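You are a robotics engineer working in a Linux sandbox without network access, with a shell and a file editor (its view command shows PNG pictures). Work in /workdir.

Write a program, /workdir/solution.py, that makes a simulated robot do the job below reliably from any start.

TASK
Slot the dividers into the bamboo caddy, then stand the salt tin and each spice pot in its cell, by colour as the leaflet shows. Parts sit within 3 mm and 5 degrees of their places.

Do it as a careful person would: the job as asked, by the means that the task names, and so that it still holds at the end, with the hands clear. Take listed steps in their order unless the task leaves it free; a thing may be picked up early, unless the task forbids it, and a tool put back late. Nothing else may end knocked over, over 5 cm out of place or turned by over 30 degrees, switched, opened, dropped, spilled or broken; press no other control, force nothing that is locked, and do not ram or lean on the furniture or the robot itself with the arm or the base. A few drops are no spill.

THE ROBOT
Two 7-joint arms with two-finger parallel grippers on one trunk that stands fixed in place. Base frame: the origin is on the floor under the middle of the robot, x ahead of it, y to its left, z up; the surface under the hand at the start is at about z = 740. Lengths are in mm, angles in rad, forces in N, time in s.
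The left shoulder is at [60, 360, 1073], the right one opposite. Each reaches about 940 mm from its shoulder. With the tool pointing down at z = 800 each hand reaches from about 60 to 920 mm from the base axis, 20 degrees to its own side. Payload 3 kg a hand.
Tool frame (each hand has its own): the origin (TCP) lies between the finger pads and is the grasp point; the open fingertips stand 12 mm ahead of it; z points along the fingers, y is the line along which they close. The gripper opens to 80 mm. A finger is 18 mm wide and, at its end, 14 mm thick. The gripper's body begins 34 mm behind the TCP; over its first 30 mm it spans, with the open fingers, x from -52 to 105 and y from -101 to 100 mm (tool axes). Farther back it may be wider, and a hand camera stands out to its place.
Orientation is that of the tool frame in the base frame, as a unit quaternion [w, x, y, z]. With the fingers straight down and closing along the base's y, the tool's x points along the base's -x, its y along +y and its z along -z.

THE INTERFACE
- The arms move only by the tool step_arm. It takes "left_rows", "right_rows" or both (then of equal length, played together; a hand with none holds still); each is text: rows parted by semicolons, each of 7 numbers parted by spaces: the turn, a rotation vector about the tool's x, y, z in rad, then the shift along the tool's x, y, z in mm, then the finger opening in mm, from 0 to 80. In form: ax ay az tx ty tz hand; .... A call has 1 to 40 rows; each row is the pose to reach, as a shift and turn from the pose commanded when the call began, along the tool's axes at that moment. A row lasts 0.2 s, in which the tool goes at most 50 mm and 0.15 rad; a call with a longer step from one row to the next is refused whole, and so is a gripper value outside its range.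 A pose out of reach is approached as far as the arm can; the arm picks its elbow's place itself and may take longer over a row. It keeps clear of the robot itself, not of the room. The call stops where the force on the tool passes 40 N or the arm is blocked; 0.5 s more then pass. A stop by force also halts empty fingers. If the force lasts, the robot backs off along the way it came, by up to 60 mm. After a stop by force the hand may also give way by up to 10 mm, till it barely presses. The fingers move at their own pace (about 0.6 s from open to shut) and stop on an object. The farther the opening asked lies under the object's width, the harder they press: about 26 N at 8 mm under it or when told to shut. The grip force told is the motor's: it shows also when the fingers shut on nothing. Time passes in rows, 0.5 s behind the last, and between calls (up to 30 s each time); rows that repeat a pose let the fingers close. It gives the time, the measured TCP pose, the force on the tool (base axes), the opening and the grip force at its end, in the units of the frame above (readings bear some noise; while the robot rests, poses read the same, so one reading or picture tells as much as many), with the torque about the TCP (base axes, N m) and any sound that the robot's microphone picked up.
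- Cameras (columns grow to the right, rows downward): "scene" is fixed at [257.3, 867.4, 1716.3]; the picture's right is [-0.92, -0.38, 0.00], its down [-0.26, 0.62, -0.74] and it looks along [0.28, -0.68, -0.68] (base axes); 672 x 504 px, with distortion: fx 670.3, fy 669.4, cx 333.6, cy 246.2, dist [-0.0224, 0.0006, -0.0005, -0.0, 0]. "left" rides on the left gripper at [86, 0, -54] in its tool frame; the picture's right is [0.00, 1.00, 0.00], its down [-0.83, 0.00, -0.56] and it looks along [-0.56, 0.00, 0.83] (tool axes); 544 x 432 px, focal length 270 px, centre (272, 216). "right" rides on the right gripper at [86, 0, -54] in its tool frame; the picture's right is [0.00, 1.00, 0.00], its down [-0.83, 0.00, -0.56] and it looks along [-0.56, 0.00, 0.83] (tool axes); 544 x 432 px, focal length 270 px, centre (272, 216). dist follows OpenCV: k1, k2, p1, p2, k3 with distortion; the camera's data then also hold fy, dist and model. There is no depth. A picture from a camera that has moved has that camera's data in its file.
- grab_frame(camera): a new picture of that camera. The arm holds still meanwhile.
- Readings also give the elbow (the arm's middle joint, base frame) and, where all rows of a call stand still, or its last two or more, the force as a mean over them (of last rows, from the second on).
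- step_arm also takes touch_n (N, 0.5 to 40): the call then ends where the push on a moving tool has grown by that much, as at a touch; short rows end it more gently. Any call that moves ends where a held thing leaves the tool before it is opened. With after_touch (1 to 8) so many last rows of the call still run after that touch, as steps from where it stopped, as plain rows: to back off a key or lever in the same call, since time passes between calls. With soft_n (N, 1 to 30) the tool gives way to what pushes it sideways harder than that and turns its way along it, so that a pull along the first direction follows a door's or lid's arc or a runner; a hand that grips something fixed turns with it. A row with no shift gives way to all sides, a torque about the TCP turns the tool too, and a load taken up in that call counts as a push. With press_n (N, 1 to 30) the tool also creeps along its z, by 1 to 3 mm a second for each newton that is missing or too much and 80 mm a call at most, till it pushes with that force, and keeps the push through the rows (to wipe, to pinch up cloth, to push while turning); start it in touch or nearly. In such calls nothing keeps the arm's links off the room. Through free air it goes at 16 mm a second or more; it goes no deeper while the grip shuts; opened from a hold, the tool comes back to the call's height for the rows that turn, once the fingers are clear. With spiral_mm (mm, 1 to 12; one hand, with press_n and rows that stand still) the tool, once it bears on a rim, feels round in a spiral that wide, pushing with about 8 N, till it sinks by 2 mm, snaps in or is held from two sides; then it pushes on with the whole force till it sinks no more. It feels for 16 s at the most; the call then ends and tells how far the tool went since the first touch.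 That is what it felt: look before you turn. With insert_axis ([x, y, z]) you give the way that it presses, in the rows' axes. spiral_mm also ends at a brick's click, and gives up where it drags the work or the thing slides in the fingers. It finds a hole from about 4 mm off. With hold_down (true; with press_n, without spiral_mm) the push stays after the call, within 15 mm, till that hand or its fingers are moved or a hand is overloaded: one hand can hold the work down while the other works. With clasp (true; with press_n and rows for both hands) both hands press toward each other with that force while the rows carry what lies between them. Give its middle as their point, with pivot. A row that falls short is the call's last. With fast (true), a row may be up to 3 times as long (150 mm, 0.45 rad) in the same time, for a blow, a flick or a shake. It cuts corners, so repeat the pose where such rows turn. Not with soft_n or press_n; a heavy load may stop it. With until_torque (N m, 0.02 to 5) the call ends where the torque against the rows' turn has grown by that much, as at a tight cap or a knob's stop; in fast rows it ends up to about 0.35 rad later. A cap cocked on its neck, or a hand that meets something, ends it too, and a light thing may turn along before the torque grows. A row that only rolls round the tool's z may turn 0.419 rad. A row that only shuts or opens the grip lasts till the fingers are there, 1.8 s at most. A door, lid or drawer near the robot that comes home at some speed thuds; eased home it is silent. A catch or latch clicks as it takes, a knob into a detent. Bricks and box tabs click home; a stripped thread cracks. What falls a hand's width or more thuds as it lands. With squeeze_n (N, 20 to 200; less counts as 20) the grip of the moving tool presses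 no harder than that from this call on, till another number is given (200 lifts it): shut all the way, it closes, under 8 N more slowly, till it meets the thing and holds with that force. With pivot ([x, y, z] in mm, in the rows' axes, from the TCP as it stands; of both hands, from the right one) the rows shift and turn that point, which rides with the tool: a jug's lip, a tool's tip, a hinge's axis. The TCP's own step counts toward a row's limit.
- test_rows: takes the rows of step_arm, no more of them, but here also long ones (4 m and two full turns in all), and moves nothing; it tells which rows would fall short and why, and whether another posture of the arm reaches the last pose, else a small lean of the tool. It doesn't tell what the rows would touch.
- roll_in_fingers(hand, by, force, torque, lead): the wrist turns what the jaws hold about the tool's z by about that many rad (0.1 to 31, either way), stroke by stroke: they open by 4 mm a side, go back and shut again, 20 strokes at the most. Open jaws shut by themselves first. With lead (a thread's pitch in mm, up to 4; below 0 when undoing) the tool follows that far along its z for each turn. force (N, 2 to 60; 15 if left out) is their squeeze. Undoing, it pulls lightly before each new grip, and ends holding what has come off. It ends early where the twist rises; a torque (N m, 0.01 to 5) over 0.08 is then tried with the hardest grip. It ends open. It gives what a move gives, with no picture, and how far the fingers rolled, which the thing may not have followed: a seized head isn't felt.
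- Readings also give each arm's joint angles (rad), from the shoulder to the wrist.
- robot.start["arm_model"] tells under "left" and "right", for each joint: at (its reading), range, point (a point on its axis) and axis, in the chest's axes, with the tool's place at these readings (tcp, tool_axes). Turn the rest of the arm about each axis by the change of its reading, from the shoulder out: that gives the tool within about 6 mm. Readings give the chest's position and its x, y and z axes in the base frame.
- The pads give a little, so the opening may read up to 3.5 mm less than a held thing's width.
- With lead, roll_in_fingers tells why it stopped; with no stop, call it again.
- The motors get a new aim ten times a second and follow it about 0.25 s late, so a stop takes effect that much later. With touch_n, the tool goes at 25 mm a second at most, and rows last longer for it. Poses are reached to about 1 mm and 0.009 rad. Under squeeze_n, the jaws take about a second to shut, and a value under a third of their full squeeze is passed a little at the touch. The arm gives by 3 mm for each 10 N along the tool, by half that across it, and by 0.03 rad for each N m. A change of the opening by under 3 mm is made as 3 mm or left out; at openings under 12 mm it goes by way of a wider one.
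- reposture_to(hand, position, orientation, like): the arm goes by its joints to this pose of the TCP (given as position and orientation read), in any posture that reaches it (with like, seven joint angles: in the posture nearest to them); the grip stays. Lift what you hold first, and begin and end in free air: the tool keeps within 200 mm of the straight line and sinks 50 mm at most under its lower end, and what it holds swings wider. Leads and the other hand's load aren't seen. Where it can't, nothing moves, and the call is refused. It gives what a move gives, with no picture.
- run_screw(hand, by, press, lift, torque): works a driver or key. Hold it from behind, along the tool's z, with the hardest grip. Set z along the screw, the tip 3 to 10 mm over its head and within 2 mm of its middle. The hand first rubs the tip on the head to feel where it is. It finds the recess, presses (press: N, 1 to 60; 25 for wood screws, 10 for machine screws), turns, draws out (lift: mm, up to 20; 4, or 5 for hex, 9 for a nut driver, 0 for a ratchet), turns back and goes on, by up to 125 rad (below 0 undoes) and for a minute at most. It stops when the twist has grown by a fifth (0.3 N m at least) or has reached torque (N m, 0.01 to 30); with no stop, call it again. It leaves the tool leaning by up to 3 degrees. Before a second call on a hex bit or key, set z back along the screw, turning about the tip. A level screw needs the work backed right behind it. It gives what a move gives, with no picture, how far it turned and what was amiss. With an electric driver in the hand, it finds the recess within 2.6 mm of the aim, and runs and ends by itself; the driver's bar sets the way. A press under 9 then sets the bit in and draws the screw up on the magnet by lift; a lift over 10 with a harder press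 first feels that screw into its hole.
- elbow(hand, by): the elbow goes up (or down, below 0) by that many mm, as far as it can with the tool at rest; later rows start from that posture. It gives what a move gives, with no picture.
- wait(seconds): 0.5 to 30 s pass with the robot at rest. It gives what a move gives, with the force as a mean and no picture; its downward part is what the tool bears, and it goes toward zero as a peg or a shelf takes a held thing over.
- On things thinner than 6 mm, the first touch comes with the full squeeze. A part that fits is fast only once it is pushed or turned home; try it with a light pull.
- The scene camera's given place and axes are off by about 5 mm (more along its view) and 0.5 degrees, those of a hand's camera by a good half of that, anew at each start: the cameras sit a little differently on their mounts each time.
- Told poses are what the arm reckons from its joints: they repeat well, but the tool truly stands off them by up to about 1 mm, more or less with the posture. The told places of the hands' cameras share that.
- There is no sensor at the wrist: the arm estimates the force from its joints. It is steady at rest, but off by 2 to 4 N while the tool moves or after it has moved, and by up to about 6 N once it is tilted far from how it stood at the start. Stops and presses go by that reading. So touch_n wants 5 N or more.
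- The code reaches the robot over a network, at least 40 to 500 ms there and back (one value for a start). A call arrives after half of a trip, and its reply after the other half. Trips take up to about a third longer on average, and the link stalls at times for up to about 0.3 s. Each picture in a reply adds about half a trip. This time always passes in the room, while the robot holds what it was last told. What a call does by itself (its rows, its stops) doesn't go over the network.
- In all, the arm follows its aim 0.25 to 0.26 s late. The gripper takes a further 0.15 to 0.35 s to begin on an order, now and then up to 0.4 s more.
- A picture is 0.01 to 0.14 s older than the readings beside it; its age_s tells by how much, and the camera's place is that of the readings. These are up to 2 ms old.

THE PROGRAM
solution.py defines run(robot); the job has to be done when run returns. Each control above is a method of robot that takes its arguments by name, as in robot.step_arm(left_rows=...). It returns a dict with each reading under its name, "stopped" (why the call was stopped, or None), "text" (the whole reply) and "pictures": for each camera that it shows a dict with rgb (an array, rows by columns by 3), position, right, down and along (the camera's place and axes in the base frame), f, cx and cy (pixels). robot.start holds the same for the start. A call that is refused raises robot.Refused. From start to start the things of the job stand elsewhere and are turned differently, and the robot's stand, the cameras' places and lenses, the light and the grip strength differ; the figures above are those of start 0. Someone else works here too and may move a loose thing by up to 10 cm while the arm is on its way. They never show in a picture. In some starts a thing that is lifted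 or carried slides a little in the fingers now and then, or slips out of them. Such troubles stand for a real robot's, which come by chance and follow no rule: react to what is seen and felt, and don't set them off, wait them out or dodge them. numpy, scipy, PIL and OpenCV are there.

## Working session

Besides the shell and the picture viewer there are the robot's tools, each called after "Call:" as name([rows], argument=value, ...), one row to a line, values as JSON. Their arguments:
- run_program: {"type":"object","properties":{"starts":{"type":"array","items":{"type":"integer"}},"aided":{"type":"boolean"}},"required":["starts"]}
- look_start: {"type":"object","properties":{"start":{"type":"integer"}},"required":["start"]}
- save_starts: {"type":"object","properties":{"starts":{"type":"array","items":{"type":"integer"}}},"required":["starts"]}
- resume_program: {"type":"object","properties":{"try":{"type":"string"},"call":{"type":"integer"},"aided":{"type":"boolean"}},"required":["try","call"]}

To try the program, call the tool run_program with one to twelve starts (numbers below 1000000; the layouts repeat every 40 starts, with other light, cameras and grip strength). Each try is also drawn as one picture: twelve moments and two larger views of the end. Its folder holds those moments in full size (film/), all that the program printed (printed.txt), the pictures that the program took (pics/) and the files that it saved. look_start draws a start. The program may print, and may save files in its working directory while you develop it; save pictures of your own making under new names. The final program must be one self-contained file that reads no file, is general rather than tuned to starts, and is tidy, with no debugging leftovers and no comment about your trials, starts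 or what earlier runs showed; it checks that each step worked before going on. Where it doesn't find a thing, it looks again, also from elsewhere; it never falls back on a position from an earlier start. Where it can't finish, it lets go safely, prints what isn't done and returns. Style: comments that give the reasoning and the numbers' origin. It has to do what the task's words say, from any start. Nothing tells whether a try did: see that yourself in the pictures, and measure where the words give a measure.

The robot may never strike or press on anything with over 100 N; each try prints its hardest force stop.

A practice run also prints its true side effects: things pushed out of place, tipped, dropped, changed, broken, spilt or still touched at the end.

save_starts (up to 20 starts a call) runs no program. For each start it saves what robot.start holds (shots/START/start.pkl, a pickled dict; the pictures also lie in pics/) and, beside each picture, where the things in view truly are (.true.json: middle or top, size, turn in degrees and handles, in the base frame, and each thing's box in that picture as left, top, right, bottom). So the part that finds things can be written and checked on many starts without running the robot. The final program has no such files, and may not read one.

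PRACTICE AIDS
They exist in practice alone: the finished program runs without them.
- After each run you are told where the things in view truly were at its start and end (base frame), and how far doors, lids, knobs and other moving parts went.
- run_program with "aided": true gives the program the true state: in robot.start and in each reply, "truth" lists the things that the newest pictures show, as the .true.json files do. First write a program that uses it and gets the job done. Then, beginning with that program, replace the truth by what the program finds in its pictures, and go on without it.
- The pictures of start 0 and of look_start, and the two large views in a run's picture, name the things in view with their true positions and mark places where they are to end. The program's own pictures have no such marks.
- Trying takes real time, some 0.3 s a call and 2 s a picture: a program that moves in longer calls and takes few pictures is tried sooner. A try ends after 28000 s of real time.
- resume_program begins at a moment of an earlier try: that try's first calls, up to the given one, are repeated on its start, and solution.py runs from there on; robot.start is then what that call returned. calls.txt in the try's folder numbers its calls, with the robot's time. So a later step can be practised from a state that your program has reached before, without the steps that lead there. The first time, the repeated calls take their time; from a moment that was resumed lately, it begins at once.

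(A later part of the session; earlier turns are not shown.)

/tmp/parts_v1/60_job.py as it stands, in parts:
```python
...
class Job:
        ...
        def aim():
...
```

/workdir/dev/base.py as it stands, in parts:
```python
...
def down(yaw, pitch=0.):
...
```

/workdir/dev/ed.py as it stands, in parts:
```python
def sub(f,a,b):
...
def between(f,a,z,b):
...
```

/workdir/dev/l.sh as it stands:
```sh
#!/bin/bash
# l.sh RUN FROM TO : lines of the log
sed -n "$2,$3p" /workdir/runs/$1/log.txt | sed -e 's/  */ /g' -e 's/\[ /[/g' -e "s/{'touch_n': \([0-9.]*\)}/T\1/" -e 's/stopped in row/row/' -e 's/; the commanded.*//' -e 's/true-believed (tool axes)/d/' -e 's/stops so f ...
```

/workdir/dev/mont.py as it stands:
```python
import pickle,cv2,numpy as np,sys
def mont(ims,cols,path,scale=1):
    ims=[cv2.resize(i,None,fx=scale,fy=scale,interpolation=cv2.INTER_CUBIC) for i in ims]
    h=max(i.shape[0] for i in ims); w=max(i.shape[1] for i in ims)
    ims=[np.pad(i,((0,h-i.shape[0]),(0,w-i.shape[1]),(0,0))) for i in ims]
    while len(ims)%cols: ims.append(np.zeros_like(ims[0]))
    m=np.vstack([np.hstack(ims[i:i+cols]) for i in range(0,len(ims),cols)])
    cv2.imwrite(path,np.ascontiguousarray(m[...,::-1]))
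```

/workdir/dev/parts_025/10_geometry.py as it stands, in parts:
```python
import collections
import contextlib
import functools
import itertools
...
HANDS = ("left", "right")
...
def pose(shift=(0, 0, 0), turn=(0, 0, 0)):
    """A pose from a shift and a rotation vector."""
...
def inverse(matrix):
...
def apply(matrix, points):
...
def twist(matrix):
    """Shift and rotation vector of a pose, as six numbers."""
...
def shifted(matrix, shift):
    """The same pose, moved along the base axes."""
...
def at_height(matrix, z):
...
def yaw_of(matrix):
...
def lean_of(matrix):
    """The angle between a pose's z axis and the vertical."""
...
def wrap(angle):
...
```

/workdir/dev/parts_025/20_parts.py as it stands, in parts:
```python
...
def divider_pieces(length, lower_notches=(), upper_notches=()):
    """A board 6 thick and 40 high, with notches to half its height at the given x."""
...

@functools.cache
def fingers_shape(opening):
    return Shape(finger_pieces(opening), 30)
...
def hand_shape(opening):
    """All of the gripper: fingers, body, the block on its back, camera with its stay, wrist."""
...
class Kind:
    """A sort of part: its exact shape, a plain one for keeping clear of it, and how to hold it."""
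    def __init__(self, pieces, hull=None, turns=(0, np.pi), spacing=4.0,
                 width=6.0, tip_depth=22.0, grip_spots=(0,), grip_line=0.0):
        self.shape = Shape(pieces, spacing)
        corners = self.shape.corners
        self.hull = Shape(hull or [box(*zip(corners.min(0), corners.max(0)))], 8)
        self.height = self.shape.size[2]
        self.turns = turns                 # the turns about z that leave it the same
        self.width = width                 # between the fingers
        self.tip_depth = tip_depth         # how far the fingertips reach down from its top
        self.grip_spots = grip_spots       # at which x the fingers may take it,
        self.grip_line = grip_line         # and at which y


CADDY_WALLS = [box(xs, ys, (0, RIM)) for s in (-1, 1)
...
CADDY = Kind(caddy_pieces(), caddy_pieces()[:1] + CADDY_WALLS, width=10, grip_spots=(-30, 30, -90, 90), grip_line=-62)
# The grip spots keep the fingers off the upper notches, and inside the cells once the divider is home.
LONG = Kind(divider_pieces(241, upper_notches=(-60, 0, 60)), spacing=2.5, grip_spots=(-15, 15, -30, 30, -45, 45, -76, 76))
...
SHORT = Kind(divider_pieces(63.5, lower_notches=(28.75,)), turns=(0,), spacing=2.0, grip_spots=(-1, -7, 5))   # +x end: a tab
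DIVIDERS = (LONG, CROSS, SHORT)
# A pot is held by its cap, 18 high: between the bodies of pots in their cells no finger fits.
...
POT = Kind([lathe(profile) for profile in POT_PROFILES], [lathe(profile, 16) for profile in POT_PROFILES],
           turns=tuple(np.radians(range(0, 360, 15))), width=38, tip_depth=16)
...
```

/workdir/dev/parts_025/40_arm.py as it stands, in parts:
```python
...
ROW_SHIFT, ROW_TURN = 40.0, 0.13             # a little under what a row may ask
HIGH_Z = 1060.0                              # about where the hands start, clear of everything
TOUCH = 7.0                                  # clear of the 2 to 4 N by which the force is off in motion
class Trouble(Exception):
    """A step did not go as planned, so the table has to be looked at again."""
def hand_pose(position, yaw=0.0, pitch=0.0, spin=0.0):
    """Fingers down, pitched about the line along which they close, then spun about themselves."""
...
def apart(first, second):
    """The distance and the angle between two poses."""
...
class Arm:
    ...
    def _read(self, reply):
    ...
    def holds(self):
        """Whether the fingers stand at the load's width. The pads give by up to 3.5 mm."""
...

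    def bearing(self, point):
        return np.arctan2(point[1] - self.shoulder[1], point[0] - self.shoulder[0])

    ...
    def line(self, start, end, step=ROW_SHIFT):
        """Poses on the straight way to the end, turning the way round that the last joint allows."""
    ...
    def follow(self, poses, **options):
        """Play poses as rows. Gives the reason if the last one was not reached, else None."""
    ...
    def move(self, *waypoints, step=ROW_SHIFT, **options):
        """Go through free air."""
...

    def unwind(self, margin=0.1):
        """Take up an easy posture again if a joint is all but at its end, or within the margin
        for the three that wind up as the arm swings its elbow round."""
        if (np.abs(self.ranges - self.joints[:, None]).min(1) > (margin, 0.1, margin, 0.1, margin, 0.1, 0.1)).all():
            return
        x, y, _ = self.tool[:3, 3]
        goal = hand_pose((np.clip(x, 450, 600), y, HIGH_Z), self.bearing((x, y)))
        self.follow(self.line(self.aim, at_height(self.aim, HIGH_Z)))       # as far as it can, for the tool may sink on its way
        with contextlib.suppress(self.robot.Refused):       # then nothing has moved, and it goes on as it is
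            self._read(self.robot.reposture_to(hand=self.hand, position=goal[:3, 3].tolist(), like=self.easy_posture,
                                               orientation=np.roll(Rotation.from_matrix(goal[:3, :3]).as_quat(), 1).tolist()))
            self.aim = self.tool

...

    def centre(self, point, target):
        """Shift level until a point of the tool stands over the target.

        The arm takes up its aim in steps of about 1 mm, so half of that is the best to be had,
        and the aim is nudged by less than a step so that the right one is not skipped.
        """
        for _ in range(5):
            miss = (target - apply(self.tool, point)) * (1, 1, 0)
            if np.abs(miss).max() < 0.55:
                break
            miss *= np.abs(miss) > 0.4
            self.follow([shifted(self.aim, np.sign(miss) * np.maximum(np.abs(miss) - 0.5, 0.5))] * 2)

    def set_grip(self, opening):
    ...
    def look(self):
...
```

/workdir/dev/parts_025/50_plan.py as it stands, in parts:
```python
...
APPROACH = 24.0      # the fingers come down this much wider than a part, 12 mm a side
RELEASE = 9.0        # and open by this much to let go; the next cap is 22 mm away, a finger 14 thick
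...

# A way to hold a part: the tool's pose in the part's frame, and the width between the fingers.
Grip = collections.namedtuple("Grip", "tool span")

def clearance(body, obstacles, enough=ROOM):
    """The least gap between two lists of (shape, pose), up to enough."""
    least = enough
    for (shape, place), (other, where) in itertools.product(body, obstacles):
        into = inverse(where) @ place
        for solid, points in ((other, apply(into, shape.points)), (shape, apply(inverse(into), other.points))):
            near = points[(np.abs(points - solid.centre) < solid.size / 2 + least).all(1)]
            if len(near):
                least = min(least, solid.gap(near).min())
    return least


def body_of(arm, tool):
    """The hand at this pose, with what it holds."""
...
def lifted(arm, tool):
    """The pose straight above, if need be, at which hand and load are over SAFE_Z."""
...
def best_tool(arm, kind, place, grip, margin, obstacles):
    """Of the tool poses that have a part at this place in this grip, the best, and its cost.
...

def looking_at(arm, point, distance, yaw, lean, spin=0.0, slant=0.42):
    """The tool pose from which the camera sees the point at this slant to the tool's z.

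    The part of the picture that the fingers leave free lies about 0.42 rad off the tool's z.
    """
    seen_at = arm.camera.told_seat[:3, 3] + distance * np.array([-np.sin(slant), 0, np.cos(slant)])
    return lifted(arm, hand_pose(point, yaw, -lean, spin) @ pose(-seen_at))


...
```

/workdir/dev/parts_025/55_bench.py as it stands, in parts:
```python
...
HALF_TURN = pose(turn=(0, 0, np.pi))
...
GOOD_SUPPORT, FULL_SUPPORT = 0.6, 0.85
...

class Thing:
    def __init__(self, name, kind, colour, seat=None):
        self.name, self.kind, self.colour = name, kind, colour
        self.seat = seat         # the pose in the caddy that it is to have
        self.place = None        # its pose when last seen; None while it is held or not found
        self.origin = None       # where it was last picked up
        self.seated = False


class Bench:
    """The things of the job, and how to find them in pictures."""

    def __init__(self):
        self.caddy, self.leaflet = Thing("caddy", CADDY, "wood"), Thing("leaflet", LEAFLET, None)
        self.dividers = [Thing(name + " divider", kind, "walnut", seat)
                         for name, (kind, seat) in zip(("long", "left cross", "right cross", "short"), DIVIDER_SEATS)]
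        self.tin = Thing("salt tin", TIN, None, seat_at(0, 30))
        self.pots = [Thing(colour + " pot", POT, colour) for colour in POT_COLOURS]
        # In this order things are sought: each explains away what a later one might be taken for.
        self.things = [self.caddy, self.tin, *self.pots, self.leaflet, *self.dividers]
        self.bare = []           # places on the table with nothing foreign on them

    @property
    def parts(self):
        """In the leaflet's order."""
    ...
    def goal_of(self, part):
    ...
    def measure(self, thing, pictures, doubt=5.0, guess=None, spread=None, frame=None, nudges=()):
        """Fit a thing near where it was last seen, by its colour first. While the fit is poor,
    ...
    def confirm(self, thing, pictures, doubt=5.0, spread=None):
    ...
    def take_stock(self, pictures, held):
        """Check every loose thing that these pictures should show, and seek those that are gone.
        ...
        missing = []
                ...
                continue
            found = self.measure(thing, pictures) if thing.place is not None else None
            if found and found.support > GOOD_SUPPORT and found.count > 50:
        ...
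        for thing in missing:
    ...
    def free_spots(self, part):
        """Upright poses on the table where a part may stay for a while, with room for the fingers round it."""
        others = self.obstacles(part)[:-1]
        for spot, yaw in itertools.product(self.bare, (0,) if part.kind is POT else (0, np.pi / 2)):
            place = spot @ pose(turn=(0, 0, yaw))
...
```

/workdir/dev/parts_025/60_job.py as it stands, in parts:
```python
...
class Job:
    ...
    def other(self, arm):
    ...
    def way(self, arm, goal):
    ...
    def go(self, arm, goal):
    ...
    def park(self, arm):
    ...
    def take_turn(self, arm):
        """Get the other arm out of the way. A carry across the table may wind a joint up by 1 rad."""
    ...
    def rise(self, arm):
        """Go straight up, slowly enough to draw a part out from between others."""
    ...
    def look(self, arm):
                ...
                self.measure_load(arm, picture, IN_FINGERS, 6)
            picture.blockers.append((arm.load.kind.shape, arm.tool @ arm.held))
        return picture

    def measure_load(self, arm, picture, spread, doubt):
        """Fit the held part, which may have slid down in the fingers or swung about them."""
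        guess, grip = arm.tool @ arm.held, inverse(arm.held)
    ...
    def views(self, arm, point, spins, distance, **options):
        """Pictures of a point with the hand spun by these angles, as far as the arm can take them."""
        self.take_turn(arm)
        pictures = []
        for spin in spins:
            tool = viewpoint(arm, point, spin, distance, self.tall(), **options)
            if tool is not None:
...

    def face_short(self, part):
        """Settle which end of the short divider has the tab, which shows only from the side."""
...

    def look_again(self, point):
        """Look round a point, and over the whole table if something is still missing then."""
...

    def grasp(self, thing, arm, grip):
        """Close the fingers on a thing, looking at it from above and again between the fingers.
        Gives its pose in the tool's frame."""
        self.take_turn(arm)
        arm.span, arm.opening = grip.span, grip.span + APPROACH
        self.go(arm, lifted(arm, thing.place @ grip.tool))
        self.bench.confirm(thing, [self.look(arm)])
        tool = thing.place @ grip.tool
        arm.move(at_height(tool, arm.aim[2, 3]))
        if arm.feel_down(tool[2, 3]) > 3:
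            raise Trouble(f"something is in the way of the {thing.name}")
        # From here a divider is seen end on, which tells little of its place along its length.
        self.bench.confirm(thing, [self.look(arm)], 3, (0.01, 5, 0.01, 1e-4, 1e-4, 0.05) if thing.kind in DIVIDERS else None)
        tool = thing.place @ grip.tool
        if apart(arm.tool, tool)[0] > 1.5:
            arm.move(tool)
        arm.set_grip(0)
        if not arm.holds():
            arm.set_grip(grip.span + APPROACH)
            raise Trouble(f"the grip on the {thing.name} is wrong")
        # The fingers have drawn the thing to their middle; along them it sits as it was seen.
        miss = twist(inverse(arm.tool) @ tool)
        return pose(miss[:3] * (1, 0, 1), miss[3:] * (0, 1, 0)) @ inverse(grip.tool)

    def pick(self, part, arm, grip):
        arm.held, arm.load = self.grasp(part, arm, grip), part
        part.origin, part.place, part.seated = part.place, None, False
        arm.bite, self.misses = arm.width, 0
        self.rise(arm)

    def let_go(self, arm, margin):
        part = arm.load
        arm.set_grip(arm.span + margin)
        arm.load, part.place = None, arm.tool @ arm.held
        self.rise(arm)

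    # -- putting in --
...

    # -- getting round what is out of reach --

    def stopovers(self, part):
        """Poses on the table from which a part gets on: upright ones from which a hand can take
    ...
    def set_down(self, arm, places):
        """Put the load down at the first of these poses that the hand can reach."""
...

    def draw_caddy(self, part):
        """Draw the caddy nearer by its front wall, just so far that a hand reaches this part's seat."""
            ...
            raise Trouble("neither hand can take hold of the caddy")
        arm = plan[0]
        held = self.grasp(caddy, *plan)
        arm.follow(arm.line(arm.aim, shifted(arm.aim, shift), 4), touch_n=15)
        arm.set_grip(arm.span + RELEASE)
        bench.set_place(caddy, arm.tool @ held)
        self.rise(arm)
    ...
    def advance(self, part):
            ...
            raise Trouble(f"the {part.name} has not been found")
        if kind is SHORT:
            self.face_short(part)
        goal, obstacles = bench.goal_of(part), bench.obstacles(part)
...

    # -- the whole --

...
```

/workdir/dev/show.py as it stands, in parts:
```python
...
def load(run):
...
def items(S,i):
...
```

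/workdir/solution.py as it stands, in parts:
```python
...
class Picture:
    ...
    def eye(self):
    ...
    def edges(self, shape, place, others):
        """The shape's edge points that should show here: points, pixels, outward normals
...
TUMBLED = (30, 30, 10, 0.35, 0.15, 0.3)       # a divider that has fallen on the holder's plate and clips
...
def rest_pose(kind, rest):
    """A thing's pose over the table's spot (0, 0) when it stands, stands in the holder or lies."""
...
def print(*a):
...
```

```bash
cd /workdir && grep -n "held thing left" runs/025_start19/log.txt | cut -c1-80; wc -l runs/025_start19/log.txt; n=$(grep -n "held thing left" runs/025_start19/log.txt | head -1 | cut -d: -f1); W=210 dev/l.sh 025_start19 $((n-12)) $((n+45))
```

```text
215:  #94 t206.9 l n9 last[-0 -0 -0 0.017 -0.025 -114 0]  [584.4, 269.8, 868.3] 
216:PRINT Trying again: the left arm did not arrive: stopped in row 7 (left hand
435 runs/025_start19/log.txt
 fit cross walnut pics[30, 31] S0.93 n148 moved [0. -0.01 0.13] [-0.01 -0.04 0.04] err [-0.95 0.3 -1.02] dyaw -0.4 
PICK right cross divider left 
GRASP right cross divider left 
 #87 t192.2 r n19 last[0.585 0.63 1.41 137 317 -361 80] [349.9, -429.9, 1060.5] w 80.0 F [0.7, 0.9, -0.6] q[-0.5 -0.8 0.2 2.8 0.2 1.2 -0.4] 
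 #88 t195.0 l n9 last[0.004 -0 0.345 126 182 -3.32 30] [585.3, 270.0, 874.2] w 30.0 F [2.8, -1.3, 0.3] q[0.0 0.3 0.1 2.3 -0.0 0.6 0.0] 
 #89 PIC 32 left 
 fit cross walnut pics[32] S1.00 n132 moved [0.31 0.18 -0.06] [0.01 -0. -0.12] err [-0.79 -0.04 -0.16] dyaw -0.2 
 #90 t197.2 l n2 last[0 0 0.002 0.309 -0.107 0 30] [585.4, 269.6, 874.1] w 30.0 F [2.7, -1.4, 0.5] q[0.0 0.3 0.1 2.3 -0.1 0.6 0.0] 
 #91 t202.2 l n20 last[-0 -0 -0 -0.014 0.021 96.3 30] T7.0 [585.0, 269.4, 777.4] w 30.0 F [2.4, -1.4, 2.2] q[0.1 0.5 0.1 2.3 -0.1 0.4 0.1] 
 #92 PIC 33 left 
 fit cross walnut pics[33] S0.97 n99 moved [-0. -0.03 -0. ] [-0. 0. 0.04] err [-0.78 -0.01 -0.16] dyaw -0.1 
 #93 t204.7 l n2 last[-0 -0 -0 0 0 0 0] [585.0, 269.4, 777.6] w 6.0 F [2.5, -1.4, 2.1] q[0.1 0.5 0.1 2.3 -0.1 0.4 0.1] 
 #94 t206.9 l n9 last[-0 -0 -0 0.017 -0.025 -114 0] [584.4, 269.8, 868.3] w 0.0 F [3.2, -0.3, 1.4] q[0.0 0.3 0.1 2.3 -0.1 0.6 0.0] STOP row 7 (left hand): the held thing left the tool
PRINT Trying again: the left arm did not arrive: row 7 (left hand): the held thing left the tool
RECOVER
 #95 t208.4 l n2 last[0 -0 -0 -0 -0 0 0] [584.5, 269.8, 868.0] w 0.0 F [2.9, -0.6, 1.8] q[0.0 0.3 0.1 2.3 -0.1 0.6 0.0] 
 #96 t209.7 l n2 last[0 -0 -0 -0.003 -0.035 -5.79 0] [584.5, 269.7, 874.0] w 0.0 F [2.3, -1.0, 0.3] q[0.0 0.3 0.1 2.3 -0.0 0.6 0.0] 
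LOOK_AGAIN 
 #97 t212.9 l n7 last[-0.006 -0.001 -0.353 46.3 -17.4 -132 80] [535.6, 261.4, 1006.0] w 80.0 F [1.6, -1.4, 2.4] q[0.1 -0.1 0.1 2.4 0.0 0.9 0.4] 
 #98 PIC 34 left 
 #99 t217.6 l n14 last[0 0 1.57 -49.8 48.8 0 80] [576.1, 318.2, 1005.6] w 80.0 F [1.1, -2.6, 1.3] q[0.1 -0.0 0.0 2.3 0.0 0.9 -1.3] 
 #100 PIC 35 left 
 fit caddy wood pics[34, 35] S0.91 n1306 moved [-0.14 0.09 -0.25] [0.03 -0.06 0.01] err [0.07 0.32 -1.55] dyaw -0.4 
 fit tin None pics[34, 35] S0.76 n292 moved [-0.32 0.06 -0.32] [-0.05 0.02 -0.12] err [-0.71 0.47 -1.42] dyaw -0.6 
 fit pot black pics[34, 35] S0.99 n95 moved [0.34 1.95 -0.12] [-0.01 0.01 -0. ] err [-1.22 2.42 -1.27] dyaw -68.4 
 fit pot blue pics[34, 35] S1.00 n55 moved [0.55 5.89 -0.02] [0. 0.01 0. ] err [-0.03 4.87 -0.37] dyaw -66.4 
 fit pot red pics[34, 35] S0.91 n60 moved [0.81 4.2 -0.04] [-0.01 -0.02 0. ] err [-0.32 4.54 -0.9 ] dyaw 57.2 
 fit pot yellow pics[34, 35] S0.93 n62 moved [-0.82 2.98 -0.03] [-0. -0.01 -0. ] err [-1.1 3.44 -1.44] dyaw 86.7 
 fit pot green pics[34, 35] S0.93 n89 moved [0.06 2.75 -0.09] [-0.01 -0.01 -0. ] err [-1.82 3.74 -1.26] dyaw -29.8 
 fit pot orange pics[34, 35] S1.00 n54 moved [0.03 0.91 -0.06] [-0.01 0.02 0. ] err [-1.21 0.72 -1.32] dyaw 24.2 
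 fit leaflet None pics[34, 35] S0.96 n130 moved [-0.58 0.1 -0.07] [-0.02 -0.01 -0.13] err [180.91 -35.3 107.76] dyaw -10.2 
 fit short walnut pics[34, 35] S0.86 n280 moved [0.27 0.53 -0.18] [0. 0.01 -0.24] err [-0.24 0.61 -0.69] dyaw -0.0 
 search cross walnut pics[34, 35] 1.9s L0.80 S0.83 n361 lean 91 at [598.73 274.29 760.01] -11
PRINT Trying again: neither hand can take the right cross divider.
RECOVER
 #101 t222.9 l n2 last[-0 0 -0 0 0 0 80] [576.1, 318.1, 1005.7] w 80.0 F [1.1, -2.7, 1.3] q[0.1 -0.0 0.0 2.3 0.0 0.9 -1.3] 
 #102 t224.3 l n2 last[-0 0 -0 0 0 0 80] [576.1, 318.1, 1005.7] w 80.0 F [1.1, -2.7, 1.3] q[0.1 -0.0 0.0 2.3 0.0 0.9 -1.3] 
LOOK_AGAIN 
 #103 t228.1 l n14 last[-0 -0 -1.66 -3.79 -49.3 0 80] [528.4, 305.7, 1005.8] w 80.0 F [3.3, -2.1, 0.7] q[0.0 -0.1 0.1 2.4 0.0 0.9 0.4] 
 #104 PIC 36 left 
 #105 t232.8 l n14 last[0 -0 1.57 -49.8 48.8 0 80] [564.1, 366.2, 1005.8] w 80.0 F [2.6, -3.0, 0.6] q[0.0 -0.0 -0.0 2.3 0.0 0.9 -1.3] 
 #106 PIC 37 left 
 fit caddy wood pics[36, 37] S0.93 n1229 moved [0.39 -0.11 -0.28] [0.04 -0.03 -0.02] err [0.01 -0.07 -1.83] dyaw -0.4 
 fit tin None pics[36, 37] S0.76 n254 moved [-0.36 0.4 -0.23] [-0.01 0.01 -0.31] err [-1. 0.02 -1.65] dyaw -0.9 
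 fit pot black pics[36, 37] S1.00 n94 moved [-0.2 0.51 -0.13] [-0.01 0.01 -0. ] err [-1.52 2.9 -1.4 ] dyaw -68.4 
 fit pot blue pics[36, 37] S0.98 n48 moved [-0.33 0.61 -0.02] [0. 0.01 0. ] err [-0.29 5.51 -0.39] dyaw -66.4 
 fit pot red pics[36, 37] S0.94 n63 moved [-0.36 -0. -0.05] [-0.01 -0.02 0. ] err [-0.69 4.49 -0.95] dyaw 57.2 
 fit pot yellow pics[36, 37] S0.88 n57 moved [-0.2 0.15 -0.02] [-0. -0.01 -0. ] err [-1.27 3.63 -1.46] dyaw 86.7 
 fit pot green pics[36, 37] S0.91 n63 moved [0.14 -0.93 -0.08] [-0.01 -0.01 -0. ] err [-1.77 2.81 -1.34] dyaw -29.8 
 fit pot orange pics[36, 37] S1.00 n32 moved [-0.48 0.38 -0. ] [0. 0.01 0. ] err [-1.72 1.04 -1.32] dyaw 24.2 
 fit leaflet None pics[36, 37] S0.98 n118 moved [0.09 -0.31 -0.07] [-0.02 -0.03 -0.03] err [180.65 -35.36 107.66] dyaw -10.2 
 fit cross walnut pics[36, 37] S0.89 n388 moved [-0.27 0.05 -0.3 ] [0.02 -0. -0. ] err [-0.83 0.68 -1.41] dyaw 0.1 
 fit short walnut pics[36, 37] S0.90 n291 moved [-0.2 -0.1 -0.17] [-0. 0.01 -0.12] err [-0.46 0.55 -0.86] dyaw -0.1 
PRINT Trying again: neither hand can take the right cross divider.
RECOVER
 #107 t236.1 l n2 last[-0 0 -0 0 0 0 80] [563.3, 365.9, 1005.8] w 80.0 F [2.3, -3.0, 1.1] q[0.0 -0.1 -0.0 2.3 0.0 0.9 -1.3] 
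 #108 t237.6 l n2 last[-0 0 -0 0 0 0 80] [563.3, 365.9, 1005.8] w 80.0 F [2.3, -3.0, 1.0] q[0.0 -0.1 -0.0 2.3 0.0 0.9 -1.3] 
LOOK_AGAIN 
```

View /workdir/runs/025_start19/film.png

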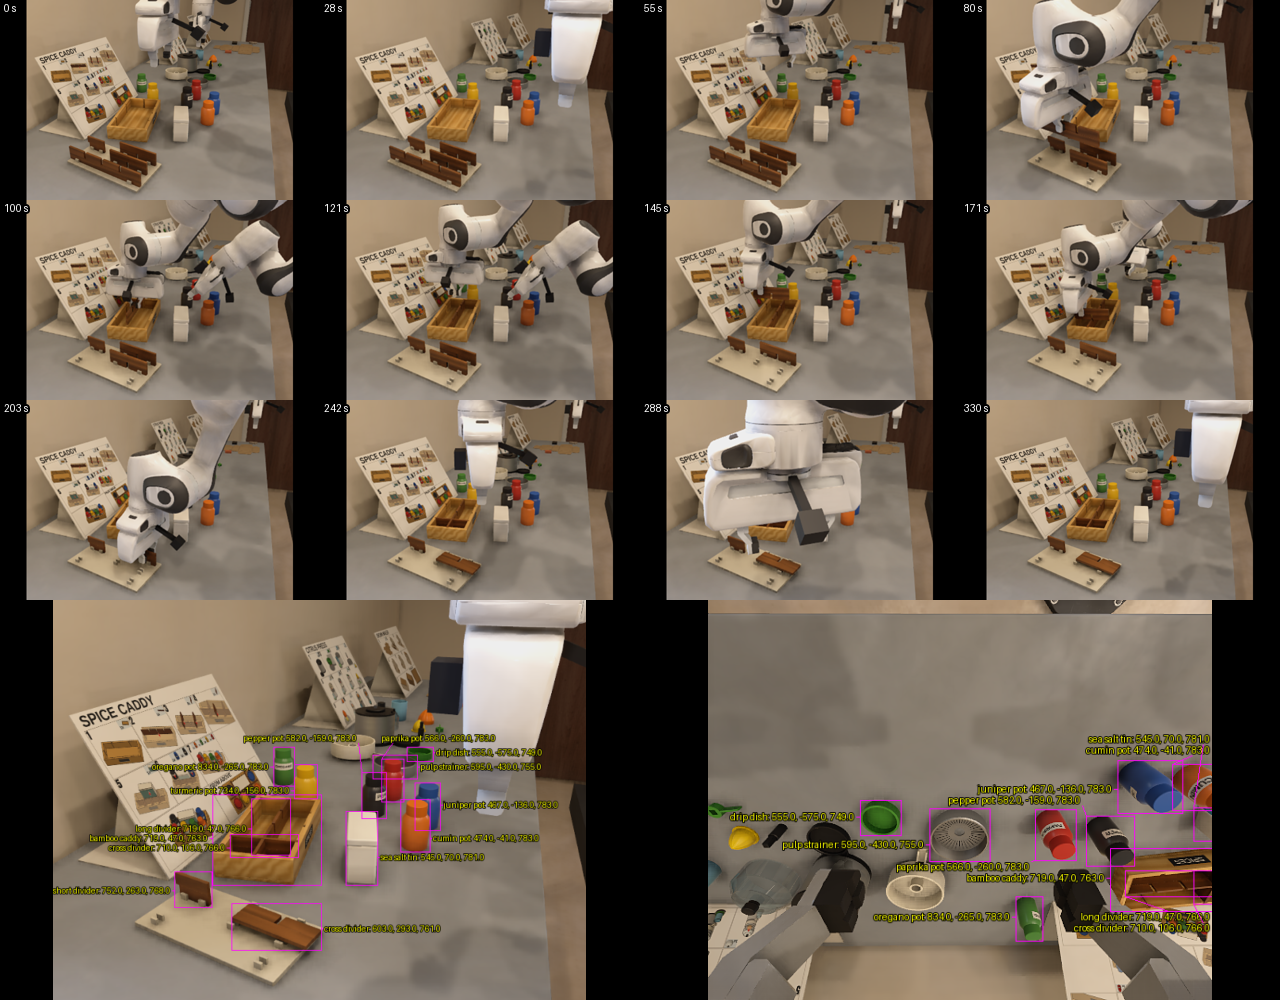

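```bash
cd /workdir && cat runs/024_start1/printed.txt | cut -c1-200; cat dev/vis.py | head -40; cat dev/t15.py
```

```text
left 1 q [-1.03  1.73  1.41  2.31 -0.18  0.27 -3.19] err [0.316 0.003]
0 0 camera away lean 0.0 least dx 10 None my gap -24 fingers -8
20 0 camera away lean 0.0 least dx 10 None my gap -27 fingers -4
20 30 camera away lean -0.5 least dx 10 None my gap -10 fingers 4
20 30 camera toward A lean -0.5 least dx 10 None my gap -10 fingers 4
20 40 camera toward A lean -0.64 least dx 10 None my gap -6 fingers 5
left -1 q [-0.59  0.59  0.93  2.19  1.54  1.05 -1.04] err [0.574 0.005]
0 0 camera away lean 0.0 least dx 10 None my gap -24 fingers -8
20 0 camera away lean 0.0 least dx 10 None my gap -27 fingers -4
20 30 0 the right arm has no free way
20 30 1 the right arm has no free way
20 40 1 the right arm has no free way
import sys,pickle; sys.path.insert(0,'/workdir/dev')
from mont import mont
import glob
exec(''.join(open(f).read() for f in sorted(glob.glob('/workdir/parts/[1-3]*.py'))))
np.set_printoptions(precision=2,suppress=True,linewidth=200)
def cams_from(st):
    out={}
    for h in HANDS:
        q=st[h+'_orientation']; T=pose(st[h+'_position']); T[:3,:3]=Rotation.from_quat(list(q[1:])+[q[0]]).as_matrix()
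        out[h]=Camera(inverse(T)@told_pose(st['pictures'][h]))
    return out
def draw(pic,items,k=2,others=None,crop=None,gain=1,flip=True):
    im=cv2.resize(np.uint8(np.clip(pic.rgb*gain,0,255)),None,fx=k,fy=k,interpolation=cv2.INTER_CUBIC)
    for i,(sh,pl) in enumerate(items):
        P,px,n,o=pic.edges(sh,pl,[x for j,x in enumerate(items) if j!=i] if others is None else others)
        for u,oo in zip(px,o):
            v=np.round((u+.5)*k-.5).astype(int); im[max(v[1]-(k>2),0):v[1]+1,max(v[0]-(k>2),0):v[0]+1]=(0,255,0) if oo else (255,0,255)
    if flip and pic.camera.told_seat is not None: im=im[::-1,::-1]
    if crop: im=im[crop[1]*k:(crop[1]+crop[3])*k,crop[0]*k:(crop[0]+crop[2])*k]
    return np.ascontiguousarray(im)
exec(open('/workdir/solution.py').read())
import json,glob,pickle,time
from PIL import Image
np.set_printoptions(precision=1,suppress=True)
ims=[]
for s in (1,2,3,5):
    st=pickle.load(open(f'/workdir/shots/{s}/start.pkl','rb'))
    class R: start=st
    arm=Arm(R,'left'); pics=[]
    for f in sorted(glob.glob(f'runs/023_start{s}/pics/*left.png'))[-2:]:
        d=json.load(open(f[:-3]+'json')); d['rgb']=np.array(Image.open(f).convert('RGB'))
        pics.append(Picture(d,arm.camera,80))
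    b=Bench(); b.find(b.caddy,pics,0.3)
    if b.caddy.place is not None: fit(CADDY.shape,'wood',b.caddy.place,pics,doubt=8,calibrate=True)
    b.dividers[0].origin=np.eye(4)
    for t in b.dividers:
        t0=time.time(); ok=b.find(t,pics)
        if ok:
            r=b.measure(t,pics)
            print(s,t.name,apply(t.place,t.kind.shape.centre),'tilt %.0f yaw %.0f S%.2f'%(np.degrees(lean_of(t.place)),np.degrees(yaw_of(t.place)),r.support),'%.0fs'%(time.time()-t0))
        else: print(s,t.name,'not found')
    col=[]
    for p in pics:
        im=np.uint8(p.rgb[...,::-1]).copy()
        for t,c in zip(b.dividers,((0,255,0),(255,255,0),(255,0,255),(0,255,255))):
            if t.place is not None:
                for x,y in p.edges(t.kind.shape,t.place,b.shapes(t))[1]: cv2.circle(im,(int(x),int(y)),1,c,-1)
        col.append(im[:330,60:480])
    ims.append(np.vstack(col))
cv2.imwrite('pics/m.png',np.hstack(ims))
```

```bash
cd /workdir && python - <<'EOF'
exec(open('dev/ed.py').read())
# ---- parts
sub('20_parts.py','''                 width=6.0, tip_depth=22.0, grip_spots=(0,), grip_line=0.0):''','''                 width=6.0, tip_depth=22.0, grip_spots=(0,), grip_line=0.0, pinch_spots=()):''')
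sub('20_parts.py','''        self.grip_line = grip_line         # and at which y
''','''        self.grip_line = grip_line         # and at which y
        self.pinch_spots = pinch_spots     # at which x they take a divider that lies flat
''')
between('20_parts.py','# The grip spots keep','DIVIDERS =','''# The grip spots keep the fingers off the upper notches, and inside the cells once the divider is home;
# those near its ends serve to take it from the other hand. The short one has a tab at its +x end.
LONG = Kind(divider_pieces(241, upper_notches=(-60, 0, 60)), spacing=2.5,
            grip_spots=(-15, 15, -30, 30, -45, 45, -76, 76), pinch_spots=(-44, 44, -16, 16, -78, 78))
CROSS = Kind(divider_pieces(121, lower_notches=(0,)), spacing=2.5,
             grip_spots=(-22, 22, -32, 32, -46, 46), pinch_spots=(-50, 50, -18, 18))
SHORT = Kind(divider_pieces(63.5, lower_notches=(28.75,)), turns=(0,), spacing=2.0,
             grip_spots=(-1, -7, 5, -21, 19), pinch_spots=(-23, 21, 0))
''')
# ---- arm
sub('40_arm.py','''    def bearing(self, point):''','''    def pinches(self):
        """Whether it holds a divider by its edges."""
        return self.load is not None and self.load.kind in DIVIDERS and self.span > self.load.kind.height / 2

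    def bearing(self, point):''')
between('40_arm.py','    def unwind(','    def centre(','''    def slide(self, shift, step=ROW_SHIFT, **options):
        """Shift without turning, as far as the arm gets."""
        count = int(np.linalg.norm(shift) / step) + 1
        self.follow([shifted(self.aim, np.multiply(shift, part)) for part in np.arange(1, count + 1) / count], **options)

    def reposture(self, goal):
        """Go to a high pose by the joints, in the easiest posture. Gives whether the robot took that on."""
        self.slide((0, 0, HIGH_Z - self.aim[2, 3]))       # for the tool may sink on its way
        try:
            self._read(self.robot.reposture_to(hand=self.hand, position=goal[:3, 3].tolist(), like=self.easy_posture,
                                               orientation=np.roll(Rotation.from_matrix(goal[:3, :3]).as_quat(), 1).tolist()))
        except self.robot.Refused:
            return False
        self.aim = self.tool
        return True

    def unwind(self, margin=0.1):
        """Take up an easy posture again if a joint is all but at its end, or within the margin
        for the three that wind up as the arm swings its elbow round."""
        if (np.abs(self.ranges - self.joints[:, None]).min(1) <= (margin, 0.1, margin, 0.1, margin, 0.1, 0.1)).any():
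            x, y, _ = self.tool[:3, 3]
            self.reposture(hand_pose((np.clip(x, 450, 600), y, HIGH_Z), self.bearing((x, y))))

    def feel_down(self, z, force=TOUCH, step=5.0):
        """Sink until the TCP is at this height or the push has grown by force. Gives what is left of the way."""
        self.slide((0, 0, z - self.tool[2, 3]), step, touch_n=force)
        return self.tool[2, 3] - z

''')
sub('10_geometry.py','import contextlib\n','')
# ---- plan
between('50_plan.py','# A way to hold a part','def clearance','''# A way to hold a part: the tool's pose in the part's frame, the width between the fingers,
# and how much wider than that they come down.
Grip = collections.namedtuple("Grip", "tool span margin", defaults=[APPROACH])


''')
between('50_plan.py','@functools.cache\ndef grips','def looking_at','''def tip_length(pitch):
    """How far the fingers' lowest corner lies under the TCP."""
    return 12 * np.cos(pitch) + 9 * abs(np.sin(pitch))


@functools.cache
def grips(kind):
    """The ways to hold a part, as (cost, Grip), cheapest first.

    Pitching the hand about the line along which it closes keeps the pads flat on the part
    and adds up to 120 mm of reach. The steep pitches serve for a pot that has fallen over.
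    """
    found = []
    steepest = 90 if kind is POT else 40
    for degrees, along in itertools.product(range(-steepest, steepest + 1, 10), kind.grip_spots):
        pitch = np.radians(degrees)
        for flip in (0, np.pi) if kind in (SHORT, CADDY) else (0,):
            tool = hand_pose((along, kind.grip_line, kind.height - kind.tip_depth + tip_length(pitch)), flip, pitch)
            found.append((abs(degrees / 10) ** 1.4 + abs(along) / 12, Grip(tool, kind.width)))
    if kind is POT:       # by its body it cannot go into its cell, but to where its cap is free
        for degrees, side, z in itertools.product(range(50, 171, 20), (-1, 1), (14, 30, 46)):
            found.append((30 + abs(degrees - 90) / 20, Grip(hand_pose((0, 0, z), 0, np.radians(degrees) * side), kind.shape.size[0])))
    return sorted(found, key=lambda pair: pair[0])


def pinches(kind, tries):
    """The ways to take a lying divider by its edges, with the fingertips just under its upper face.

    A clip of the holder may be in the way, so the fingers open little, and after each try
    another spot comes first.
    """
    found = []
    spots = enumerate(np.roll(kind.pinch_spots, -tries))
    for (rank, along), face, flip, degrees in itertools.product(spots, (-1, 1), (0, np.pi), range(-30, 31, 10)):
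        pitch = np.radians(degrees)
        tool = pose((along, 0, kind.height / 2), (face * np.pi / 2, 0, 0)) @ hand_pose((0, 0, tip_length(pitch) + 1), flip, pitch)
        found.append((8 * rank + abs(degrees / 10) ** 1.4, Grip(tool, kind.height, RELEASE)))
    return sorted(found, key=lambda pair: pair[0])


def plan_carry(arms, kind, start, goal, obstacles, ways=None):
    """The best arm and Grip for taking a part from start to goal, or None."""
    best, least = None, np.inf
    for (cost, grip), arm in itertools.product(ways or grips(kind), arms):
        if cost >= least:
            break
        tool, to_pick = best_tool(arm, kind, start, grip, grip.margin, obstacles)
        if cost + to_pick < least:
            total = cost + to_pick + best_tool(arm, kind, goal, grip, RELEASE, obstacles)[1]
            if total < least:
                best, least = (arm, grip._replace(tool=inverse(start) @ tool)), total
    return best


''')
# ---- bench
between('55_bench.py','class Thing','class Bench','''class Thing:
    def __init__(self, name, kind, colour, seat=None):
        self.name, self.kind, self.colour = name, kind, colour
        self.seat = seat         # the pose in the caddy that it is to have
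        self.place = None        # its pose when last seen; None while it is held or not found
        self.origin = None       # where it was last picked up
        self.seated = False
        self.tries = 0           # to pinch it where it lies

    def squared(self):
        """Its pose as the fingers will have it: they roll a slanting divider upright or flat."""
        roll = np.arctan2(self.place[2, 1], self.place[2, 2]) if self.kind in DIVIDERS else 0
        centre = pose(self.kind.shape.centre)
        return self.place @ centre @ pose(turn=(-wrap(4 * roll) / 4, 0, 0)) @ inverse(centre)

    def lies(self):
        return lean_of(self.place) > np.pi / 4

    def spread(self):
        """How it may rest now, if it is not just where it was."""
        return TUMBLED if self.kind in DIVIDERS and self.origin is not None else None


''')
sub('55_bench.py','''found = self.measure(thing, pictures) if thing.place''','''found = self.measure(thing, pictures, spread=thing.spread()) if thing.place''')
sub('55_bench.py','''(0,) if part.kind is POT else (0, np.pi / 2)):''','''np.arange(0, 2 * np.pi / len(part.kind.turns), np.pi / 2)):''')
# ---- job
sub('60_job.py','''            picture.blockers.append((arm.load.kind.shape, arm.tool @ arm.held))
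        return picture
''','''            picture.blockers.append((arm.load.kind.shape, arm.tool @ arm.held))
        elif self.other(arm).pinches():
            picture.blockers.append(body_of(self.other(arm), self.other(arm).tool)[0])
        return picture
''')
between('60_job.py','    def face_short','    def look_again','''    def face_divider(self, part):
        """Settle from close by which way round a divider is. The short one's tab shows only from the side."""
        arm = min(self.arms, key=lambda arm: np.linalg.norm(part.place[:3, 3] - arm.shoulder))
        centre = apply(part.place, part.kind.shape.centre)
        across = (yaw_of(part.place) - arm.bearing(centre)) % np.pi - np.pi / 2
        pictures = self.views(arm, centre, [across * 0.8], 190, slant=0.65)
        turns = [np.eye(4), HALF_TURN]
        if part.lies():       # then either edge may be its top
            turns += [turn @ pose((0, 0, part.kind.height), (np.pi, 0, 0)) for turn in turns]
        fits = [self.bench.measure(part, pictures, 7, part.place @ turn) for turn in turns if pictures]
        found = max(fits, key=lambda found: found.support, default=None)
        if found is None or found.support < GOOD_SUPPORT:
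            raise Trouble(f"the {part.name} is not where it was")
        part.place = found.place

''')
between('60_job.py','    def grasp(','    def let_go','''    def grasp(self, thing, arm, grip):
        """Close the fingers on a thing, looking at it from above and again between the fingers.
        Gives its pose in the tool's frame."""
        arm.span, arm.opening = grip.span, grip.span + grip.margin
        self.go(arm, lifted(arm, shifted(thing.squared() @ grip.tool, (0, 0, 50))))
        self.bench.confirm(thing, [self.look(arm)])
        tool = thing.squared() @ grip.tool
        arm.move(at_height(tool, arm.aim[2, 3]))
        if arm.feel_down(tool[2, 3]) > 3:
            raise Trouble(f"something is in the way of the {thing.name}")
        # From here a divider is seen end on, which tells little of its place along its length.
        self.bench.confirm(thing, [self.look(arm)], 3, (0.01, 5, 0.01, 1e-4, 1e-4, 0.05) if thing.kind in DIVIDERS else None)
        tool = thing.squared() @ grip.tool
        if apart(arm.tool, tool)[0] > 1.5:
            arm.move(tool)
        if thing.kind in DIVIDERS and thing.lies():       # the more of its thin edges they get, the better
            arm.feel_down(tool[2, 3] - 10, step=1.5)
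        arm.set_grip(0)
        if not arm.holds():
            arm.set_grip(grip.span + grip.margin)
            raise Trouble(f"the grip on the {thing.name} is wrong")
        # The fingers have drawn the thing to their middle; along them it sits as it was seen.
        miss = twist(inverse(arm.tool) @ tool)
        return pose(miss[:3] * (1, 0, 1), miss[3:] * (0, 1, 0)) @ inverse(grip.tool)

    def take(self, part, arm, grip):
        arm.held, arm.load = self.grasp(part, arm, grip), part
        arm.bite, self.active, self.misses = arm.width, arm, 0

    def pick(self, part, arm, grip):
        self.take_turn(arm)
        self.take(part, arm, grip)
        part.origin, part.place, part.seated = part.place, None, False
        self.rise(arm)

''')
sub('60_job.py','''        self.take_turn(arm)
        tool, _ = best_tool(arm, part.kind, bench.goal_of''','''        self.take_turn(arm)
        if arm.pinches():
            return self.hand_over(arm)
        tool, _ = best_tool(arm, part.kind, bench.goal_of''')
sub('60_job.py','''    # -- getting round what is out of reach --
''','''    # -- getting round what has fallen over or is out of reach --
''')
sub('60_job.py','''    def draw_caddy(self, part):''','''    def hand_over(self, giver):
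        """Turn a pinched divider upright and have the other hand take it by its faces.

        That has to be done in the air: turned so, the gripper reaches 100 mm under its fingers.
        Where it fails, the divider is laid on the bare table, to be pinched better from there.
        """
        part, taker = giver.load, self.other(giver)
        # The hand points level toward the other side, so that the divider lies along the other arm.
        offer = hand_pose((600, 30 * giver.side, HIGH_Z), -giver.side * np.pi / 3, -np.pi / 2, -np.sign(giver.held[1, 2]) * np.pi / 2)
        hand = [(hand_shape(round(giver.span + RELEASE)), offer @ pose((room, 0, 0))) for room in (-5, 5)]
        plan = plan_carry([taker], part.kind, offer @ giver.held, offer @ giver.held, hand)
        if plan is None or self.misses > 0:
            part.tries = 0
            spots = itertools.product(self.bench.free_spots(part), ("lying", "lying over"))
            return self.set_down(giver, (spot @ rest_pose(part.kind, rest) for spot, rest in spots))
        self.misses += 1
        self.go(giver, hand_pose((520, 200 * giver.side, HIGH_Z), giver.bearing(offer[:3, 3])))
        try:
            if not (giver.reposture(offer) and giver.holds()):
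                raise Trouble(f"the {part.name} cannot be held out")
            part.place = giver.tool @ giver.held
            self.take(part, *plan)
            giver.load = None
            giver.set_grip(giver.span + RELEASE)
            giver.slide(-50 * offer[:3, 2], 15)
        finally:
            part.place = None
            taker.slide((0, 0, 60), 15)
            self.park(taker)
            giver.reposture(hand_pose((450, 360 * giver.side, HIGH_Z)))

    def draw_caddy(self, part):''')
sub('60_job.py','''        arm = plan[0]
        held = self.grasp(caddy, *plan)
        arm.follow(arm.line(arm.aim, shifted(arm.aim, shift), 4), touch_n=15)
''','''        arm = plan[0]
        self.take_turn(arm)
        held = self.grasp(caddy, *plan)
        arm.slide(shift, 4, touch_n=15)
''')
between('60_job.py','        if kind is SHORT:\n            self.face_short','    # -- the whole --','''        fallen = kind in DIVIDERS and part.lies()
        if fallen or kind is SHORT:
            self.face_divider(part)
        start, goal, obstacles = part.squared(), bench.goal_of(part), bench.obstacles(part)
        plan = plan_carry(self.arms, kind, start, goal, obstacles)
        if plan is None and plan_carry(self.arms, kind, goal, goal, obstacles) is None:
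            return self.draw_caddy(part)
        if fallen:
            plan = plan_carry(self.arms, kind, start, start, obstacles, pinches(kind, part.tries))
            part.tries += 1
        elif plan is None and plan_carry(self.arms, kind, start, start, obstacles):
            plans = (plan_carry(self.arms, kind, start, stopover, obstacles) for stopover in self.stopovers(part))
            plan = next(filter(None, plans), None)
        if plan is None:
            raise Trouble(f"neither hand can take the {part.name}")
        self.pick(part, *plan)

''')
EOF
./build.sh final && cat > dev/t16.py <<'EOF'
exec(open('/workdir/solution.py').read())
import pickle,time
np.set_printoptions(precision=1,suppress=True)
st=pickle.load(open('/workdir/shots/1/start.pkl','rb'))
class R: start=st
arms=[Arm(R,h) for h in HANDS]
for name,kind in dict(long=LONG,cross=CROSS,short=SHORT).items():
    print(name)
    for cost,g in pinches(kind,0):
        held=inverse(g.tool)
        if held[2,1]<0: continue
        pitch=np.degrees(np.arcsin(g.tool[0,2]))
        if abs(round(pitch)) not in (0,20): continue
        out=[]
        for giver,taker in (arms,arms[::-1]):
            offer = hand_pose((600, 30 * giver.side, HIGH_Z), -giver.side * np.pi / 3, -np.pi / 2, -np.sign(held[1, 2]) * np.pi / 2)
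            hand = [(hand_shape(49), offer @ pose((room, 0, 0))) for room in (-5, 5)]
            pl=offer@held; assert pl[2,2]>.99
            plan=plan_carry([taker],kind,pl,pl,hand)
            out.append(plan and 'x%.0f p%.0f gap%.0f'%(plan[1].tool[0,3],np.degrees(np.arcsin(plan[1].tool[0,2])),clearance([(hand_shape(30),pl@plan[1].tool)],[(hand_shape(49),offer)],50)))
        print('  ',g.tool[0,3].round(),'pitch %.0f'%pitch,'up',held[1,2].round(),out)
EOF
python dev/t16.py | awk 'NR<=200' | column -c 200 | head -70
```

```text
1742 linesbash: column: command not found
```

```bash
cd /workdir && python dev/t16.py | tr -d "'" | paste - - | cut -c1-190
```

```text
long	   -44.0 pitch 0 up 1.0 [x45 p-0 gap24, x45 p10 gap12]
   -44.0 pitch -0 up -1.0 [x30 p-10 gap15, x45 p10 gap12]	   -44.0 pitch 20 up 1.0 [x15 p-10 gap15, x15 p0 gap11]
   -44.0 pitch -20 up 1.0 [x76 p-10 gap14, x-76 p30 gap5]	   -44.0 pitch -20 up -1.0 [None, x-76 p30 gap5]
   -44.0 pitch 20 up -1.0 [x15 p-10 gap15, x15 p0 gap11]	   44.0 pitch 0 up 1.0 [x-45 p-10 gap12, x-30 p10 gap15]
   44.0 pitch -0 up -1.0 [x-45 p-10 gap12, x-45 p0 gap24]	   44.0 pitch 20 up 1.0 [x76 p-30 gap5, None]
   44.0 pitch -20 up 1.0 [x-15 p-0 gap11, x-15 p10 gap15]	   44.0 pitch -20 up -1.0 [x-15 p-0 gap11, x-15 p10 gap15]
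   44.0 pitch 20 up -1.0 [x76 p-30 gap5, x-76 p10 gap14]	   -16.0 pitch 0 up 1.0 [x76 p-0 gap24, x-76 p20 gap11]
   -16.0 pitch -0 up -1.0 [x76 p-0 gap15, x-76 p20 gap11]	   -16.0 pitch 20 up 1.0 [x45 p-10 gap16, x45 p0 gap13]
   -16.0 pitch -20 up 1.0 [x-76 p-0 gap12, x-76 p10 gap15]	   -16.0 pitch -20 up -1.0 [x-76 p-0 gap12, x-76 p10 gap15]
   -16.0 pitch 20 up -1.0 [x45 p-10 gap16, x45 p0 gap13]	   16.0 pitch 0 up 1.0 [x76 p-20 gap11, x-76 p0 gap15]
   16.0 pitch -0 up -1.0 [x76 p-20 gap11, x-76 p0 gap24]	   16.0 pitch 20 up 1.0 [x76 p-10 gap15, x76 p0 gap12]
   16.0 pitch -20 up 1.0 [x-45 p-0 gap13, x-45 p10 gap16]	   16.0 pitch -20 up -1.0 [x-45 p-0 gap13, x-45 p10 gap16]
   16.0 pitch 20 up -1.0 [x76 p-10 gap15, x76 p0 gap12]	   -78.0 pitch 0 up 1.0 [x15 p-0 gap24, x15 p10 gap14]
   -78.0 pitch -0 up -1.0 [x15 p-0 gap15, x15 p10 gap14]	   -78.0 pitch 20 up 1.0 [x15 p-0 gap24, x-15 p0 gap12]
   -78.0 pitch -20 up 1.0 [x45 p-10 gap17, x76 p30 gap7]	   -78.0 pitch -20 up -1.0 [x76 p-0 gap16, x76 p30 gap7]
   -78.0 pitch 20 up -1.0 [x15 p-0 gap24, x-15 p0 gap12]	   78.0 pitch 0 up 1.0 [x-15 p-10 gap14, x-15 p0 gap15]
   78.0 pitch -0 up -1.0 [x-15 p-10 gap14, x-15 p0 gap24]	   78.0 pitch 20 up 1.0 [x-76 p-30 gap7, x-76 p0 gap16]
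   78.0 pitch -20 up 1.0 [x15 p-0 gap12, x-15 p0 gap24]	   78.0 pitch -20 up -1.0 [x15 p-0 gap12, x-15 p0 gap24]
   78.0 pitch 20 up -1.0 [x-76 p-30 gap7, x-45 p10 gap17]	cross
   -50.0 pitch 0 up 1.0 [x32 p-0 gap19, x46 p10 gap15]	   -50.0 pitch -0 up -1.0 [x32 p-0 gap15, x46 p10 gap15]
   -50.0 pitch 20 up 1.0 [x22 p-0 gap14, x46 p10 gap20]	   -50.0 pitch -20 up 1.0 [x46 p-20 gap11, None]
   -50.0 pitch -20 up -1.0 [None, None]	   -50.0 pitch 20 up -1.0 [x22 p-0 gap14, x46 p10 gap20]
   50.0 pitch 0 up 1.0 [x-46 p-10 gap15, x-32 p0 gap15]	   50.0 pitch -0 up -1.0 [x-46 p-10 gap15, x-32 p0 gap19]
   50.0 pitch 20 up 1.0 [None, None]	   50.0 pitch -20 up 1.0 [x-46 p-10 gap20, x-22 p0 gap14]
   50.0 pitch -20 up -1.0 [x-46 p-10 gap20, x-22 p0 gap14]	   50.0 pitch 20 up -1.0 [None, x-46 p20 gap11]
   -18.0 pitch 0 up 1.0 [x46 p-20 gap14, None]	   -18.0 pitch -0 up -1.0 [x46 p-20 gap14, None]
   -18.0 pitch 20 up 1.0 [x46 p-0 gap12, x46 p-0 gap12]	   -18.0 pitch -20 up 1.0 [None, x-46 p40 gap4]
   -18.0 pitch -20 up -1.0 [None, x-46 p40 gap8]	   -18.0 pitch 20 up -1.0 [x46 p-0 gap12, x46 p-0 gap12]
   18.0 pitch 0 up 1.0 [None, x-46 p20 gap14]	   18.0 pitch -0 up -1.0 [None, x-46 p20 gap14]
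   18.0 pitch 20 up 1.0 [x46 p-40 gap8, None]	   18.0 pitch -20 up 1.0 [x-46 p0 gap12, x-46 p0 gap12]
   18.0 pitch -20 up -1.0 [x-46 p0 gap12, x-46 p0 gap12]	   18.0 pitch 20 up -1.0 [x46 p-40 gap4, None]
short	   -23.0 pitch 0 up 1.0 [x19 p-40 gap8, None]
   -23.0 pitch -0 up -1.0 [x19 p-40 gap3, None]	   -23.0 pitch 20 up 1.0 [x19 p-30 gap14, None]
   -23.0 pitch -20 up 1.0 [None, None]	   -23.0 pitch -20 up -1.0 [None, None]
   -23.0 pitch 20 up -1.0 [x19 p-30 gap11, None]	   21.0 pitch 0 up 1.0 [None, x-21 p40 gap3]
   21.0 pitch -0 up -1.0 [None, x-21 p40 gap8]	   21.0 pitch 20 up 1.0 [None, None]
   21.0 pitch -20 up 1.0 [None, x-21 p30 gap11]	   21.0 pitch -20 up -1.0 [None, x-21 p30 gap14]
   21.0 pitch 20 up -1.0 [None, None]	   0.0 pitch 0 up 1.0 [None, None]
   0.0 pitch -0 up -1.0 [None, None]	   0.0 pitch 20 up 1.0 [None, None]
   0.0 pitch -20 up 1.0 [None, None]	   0.0 pitch -20 up -1.0 [None, None]
   0.0 pitch 20 up -1.0 [None, None]	
```

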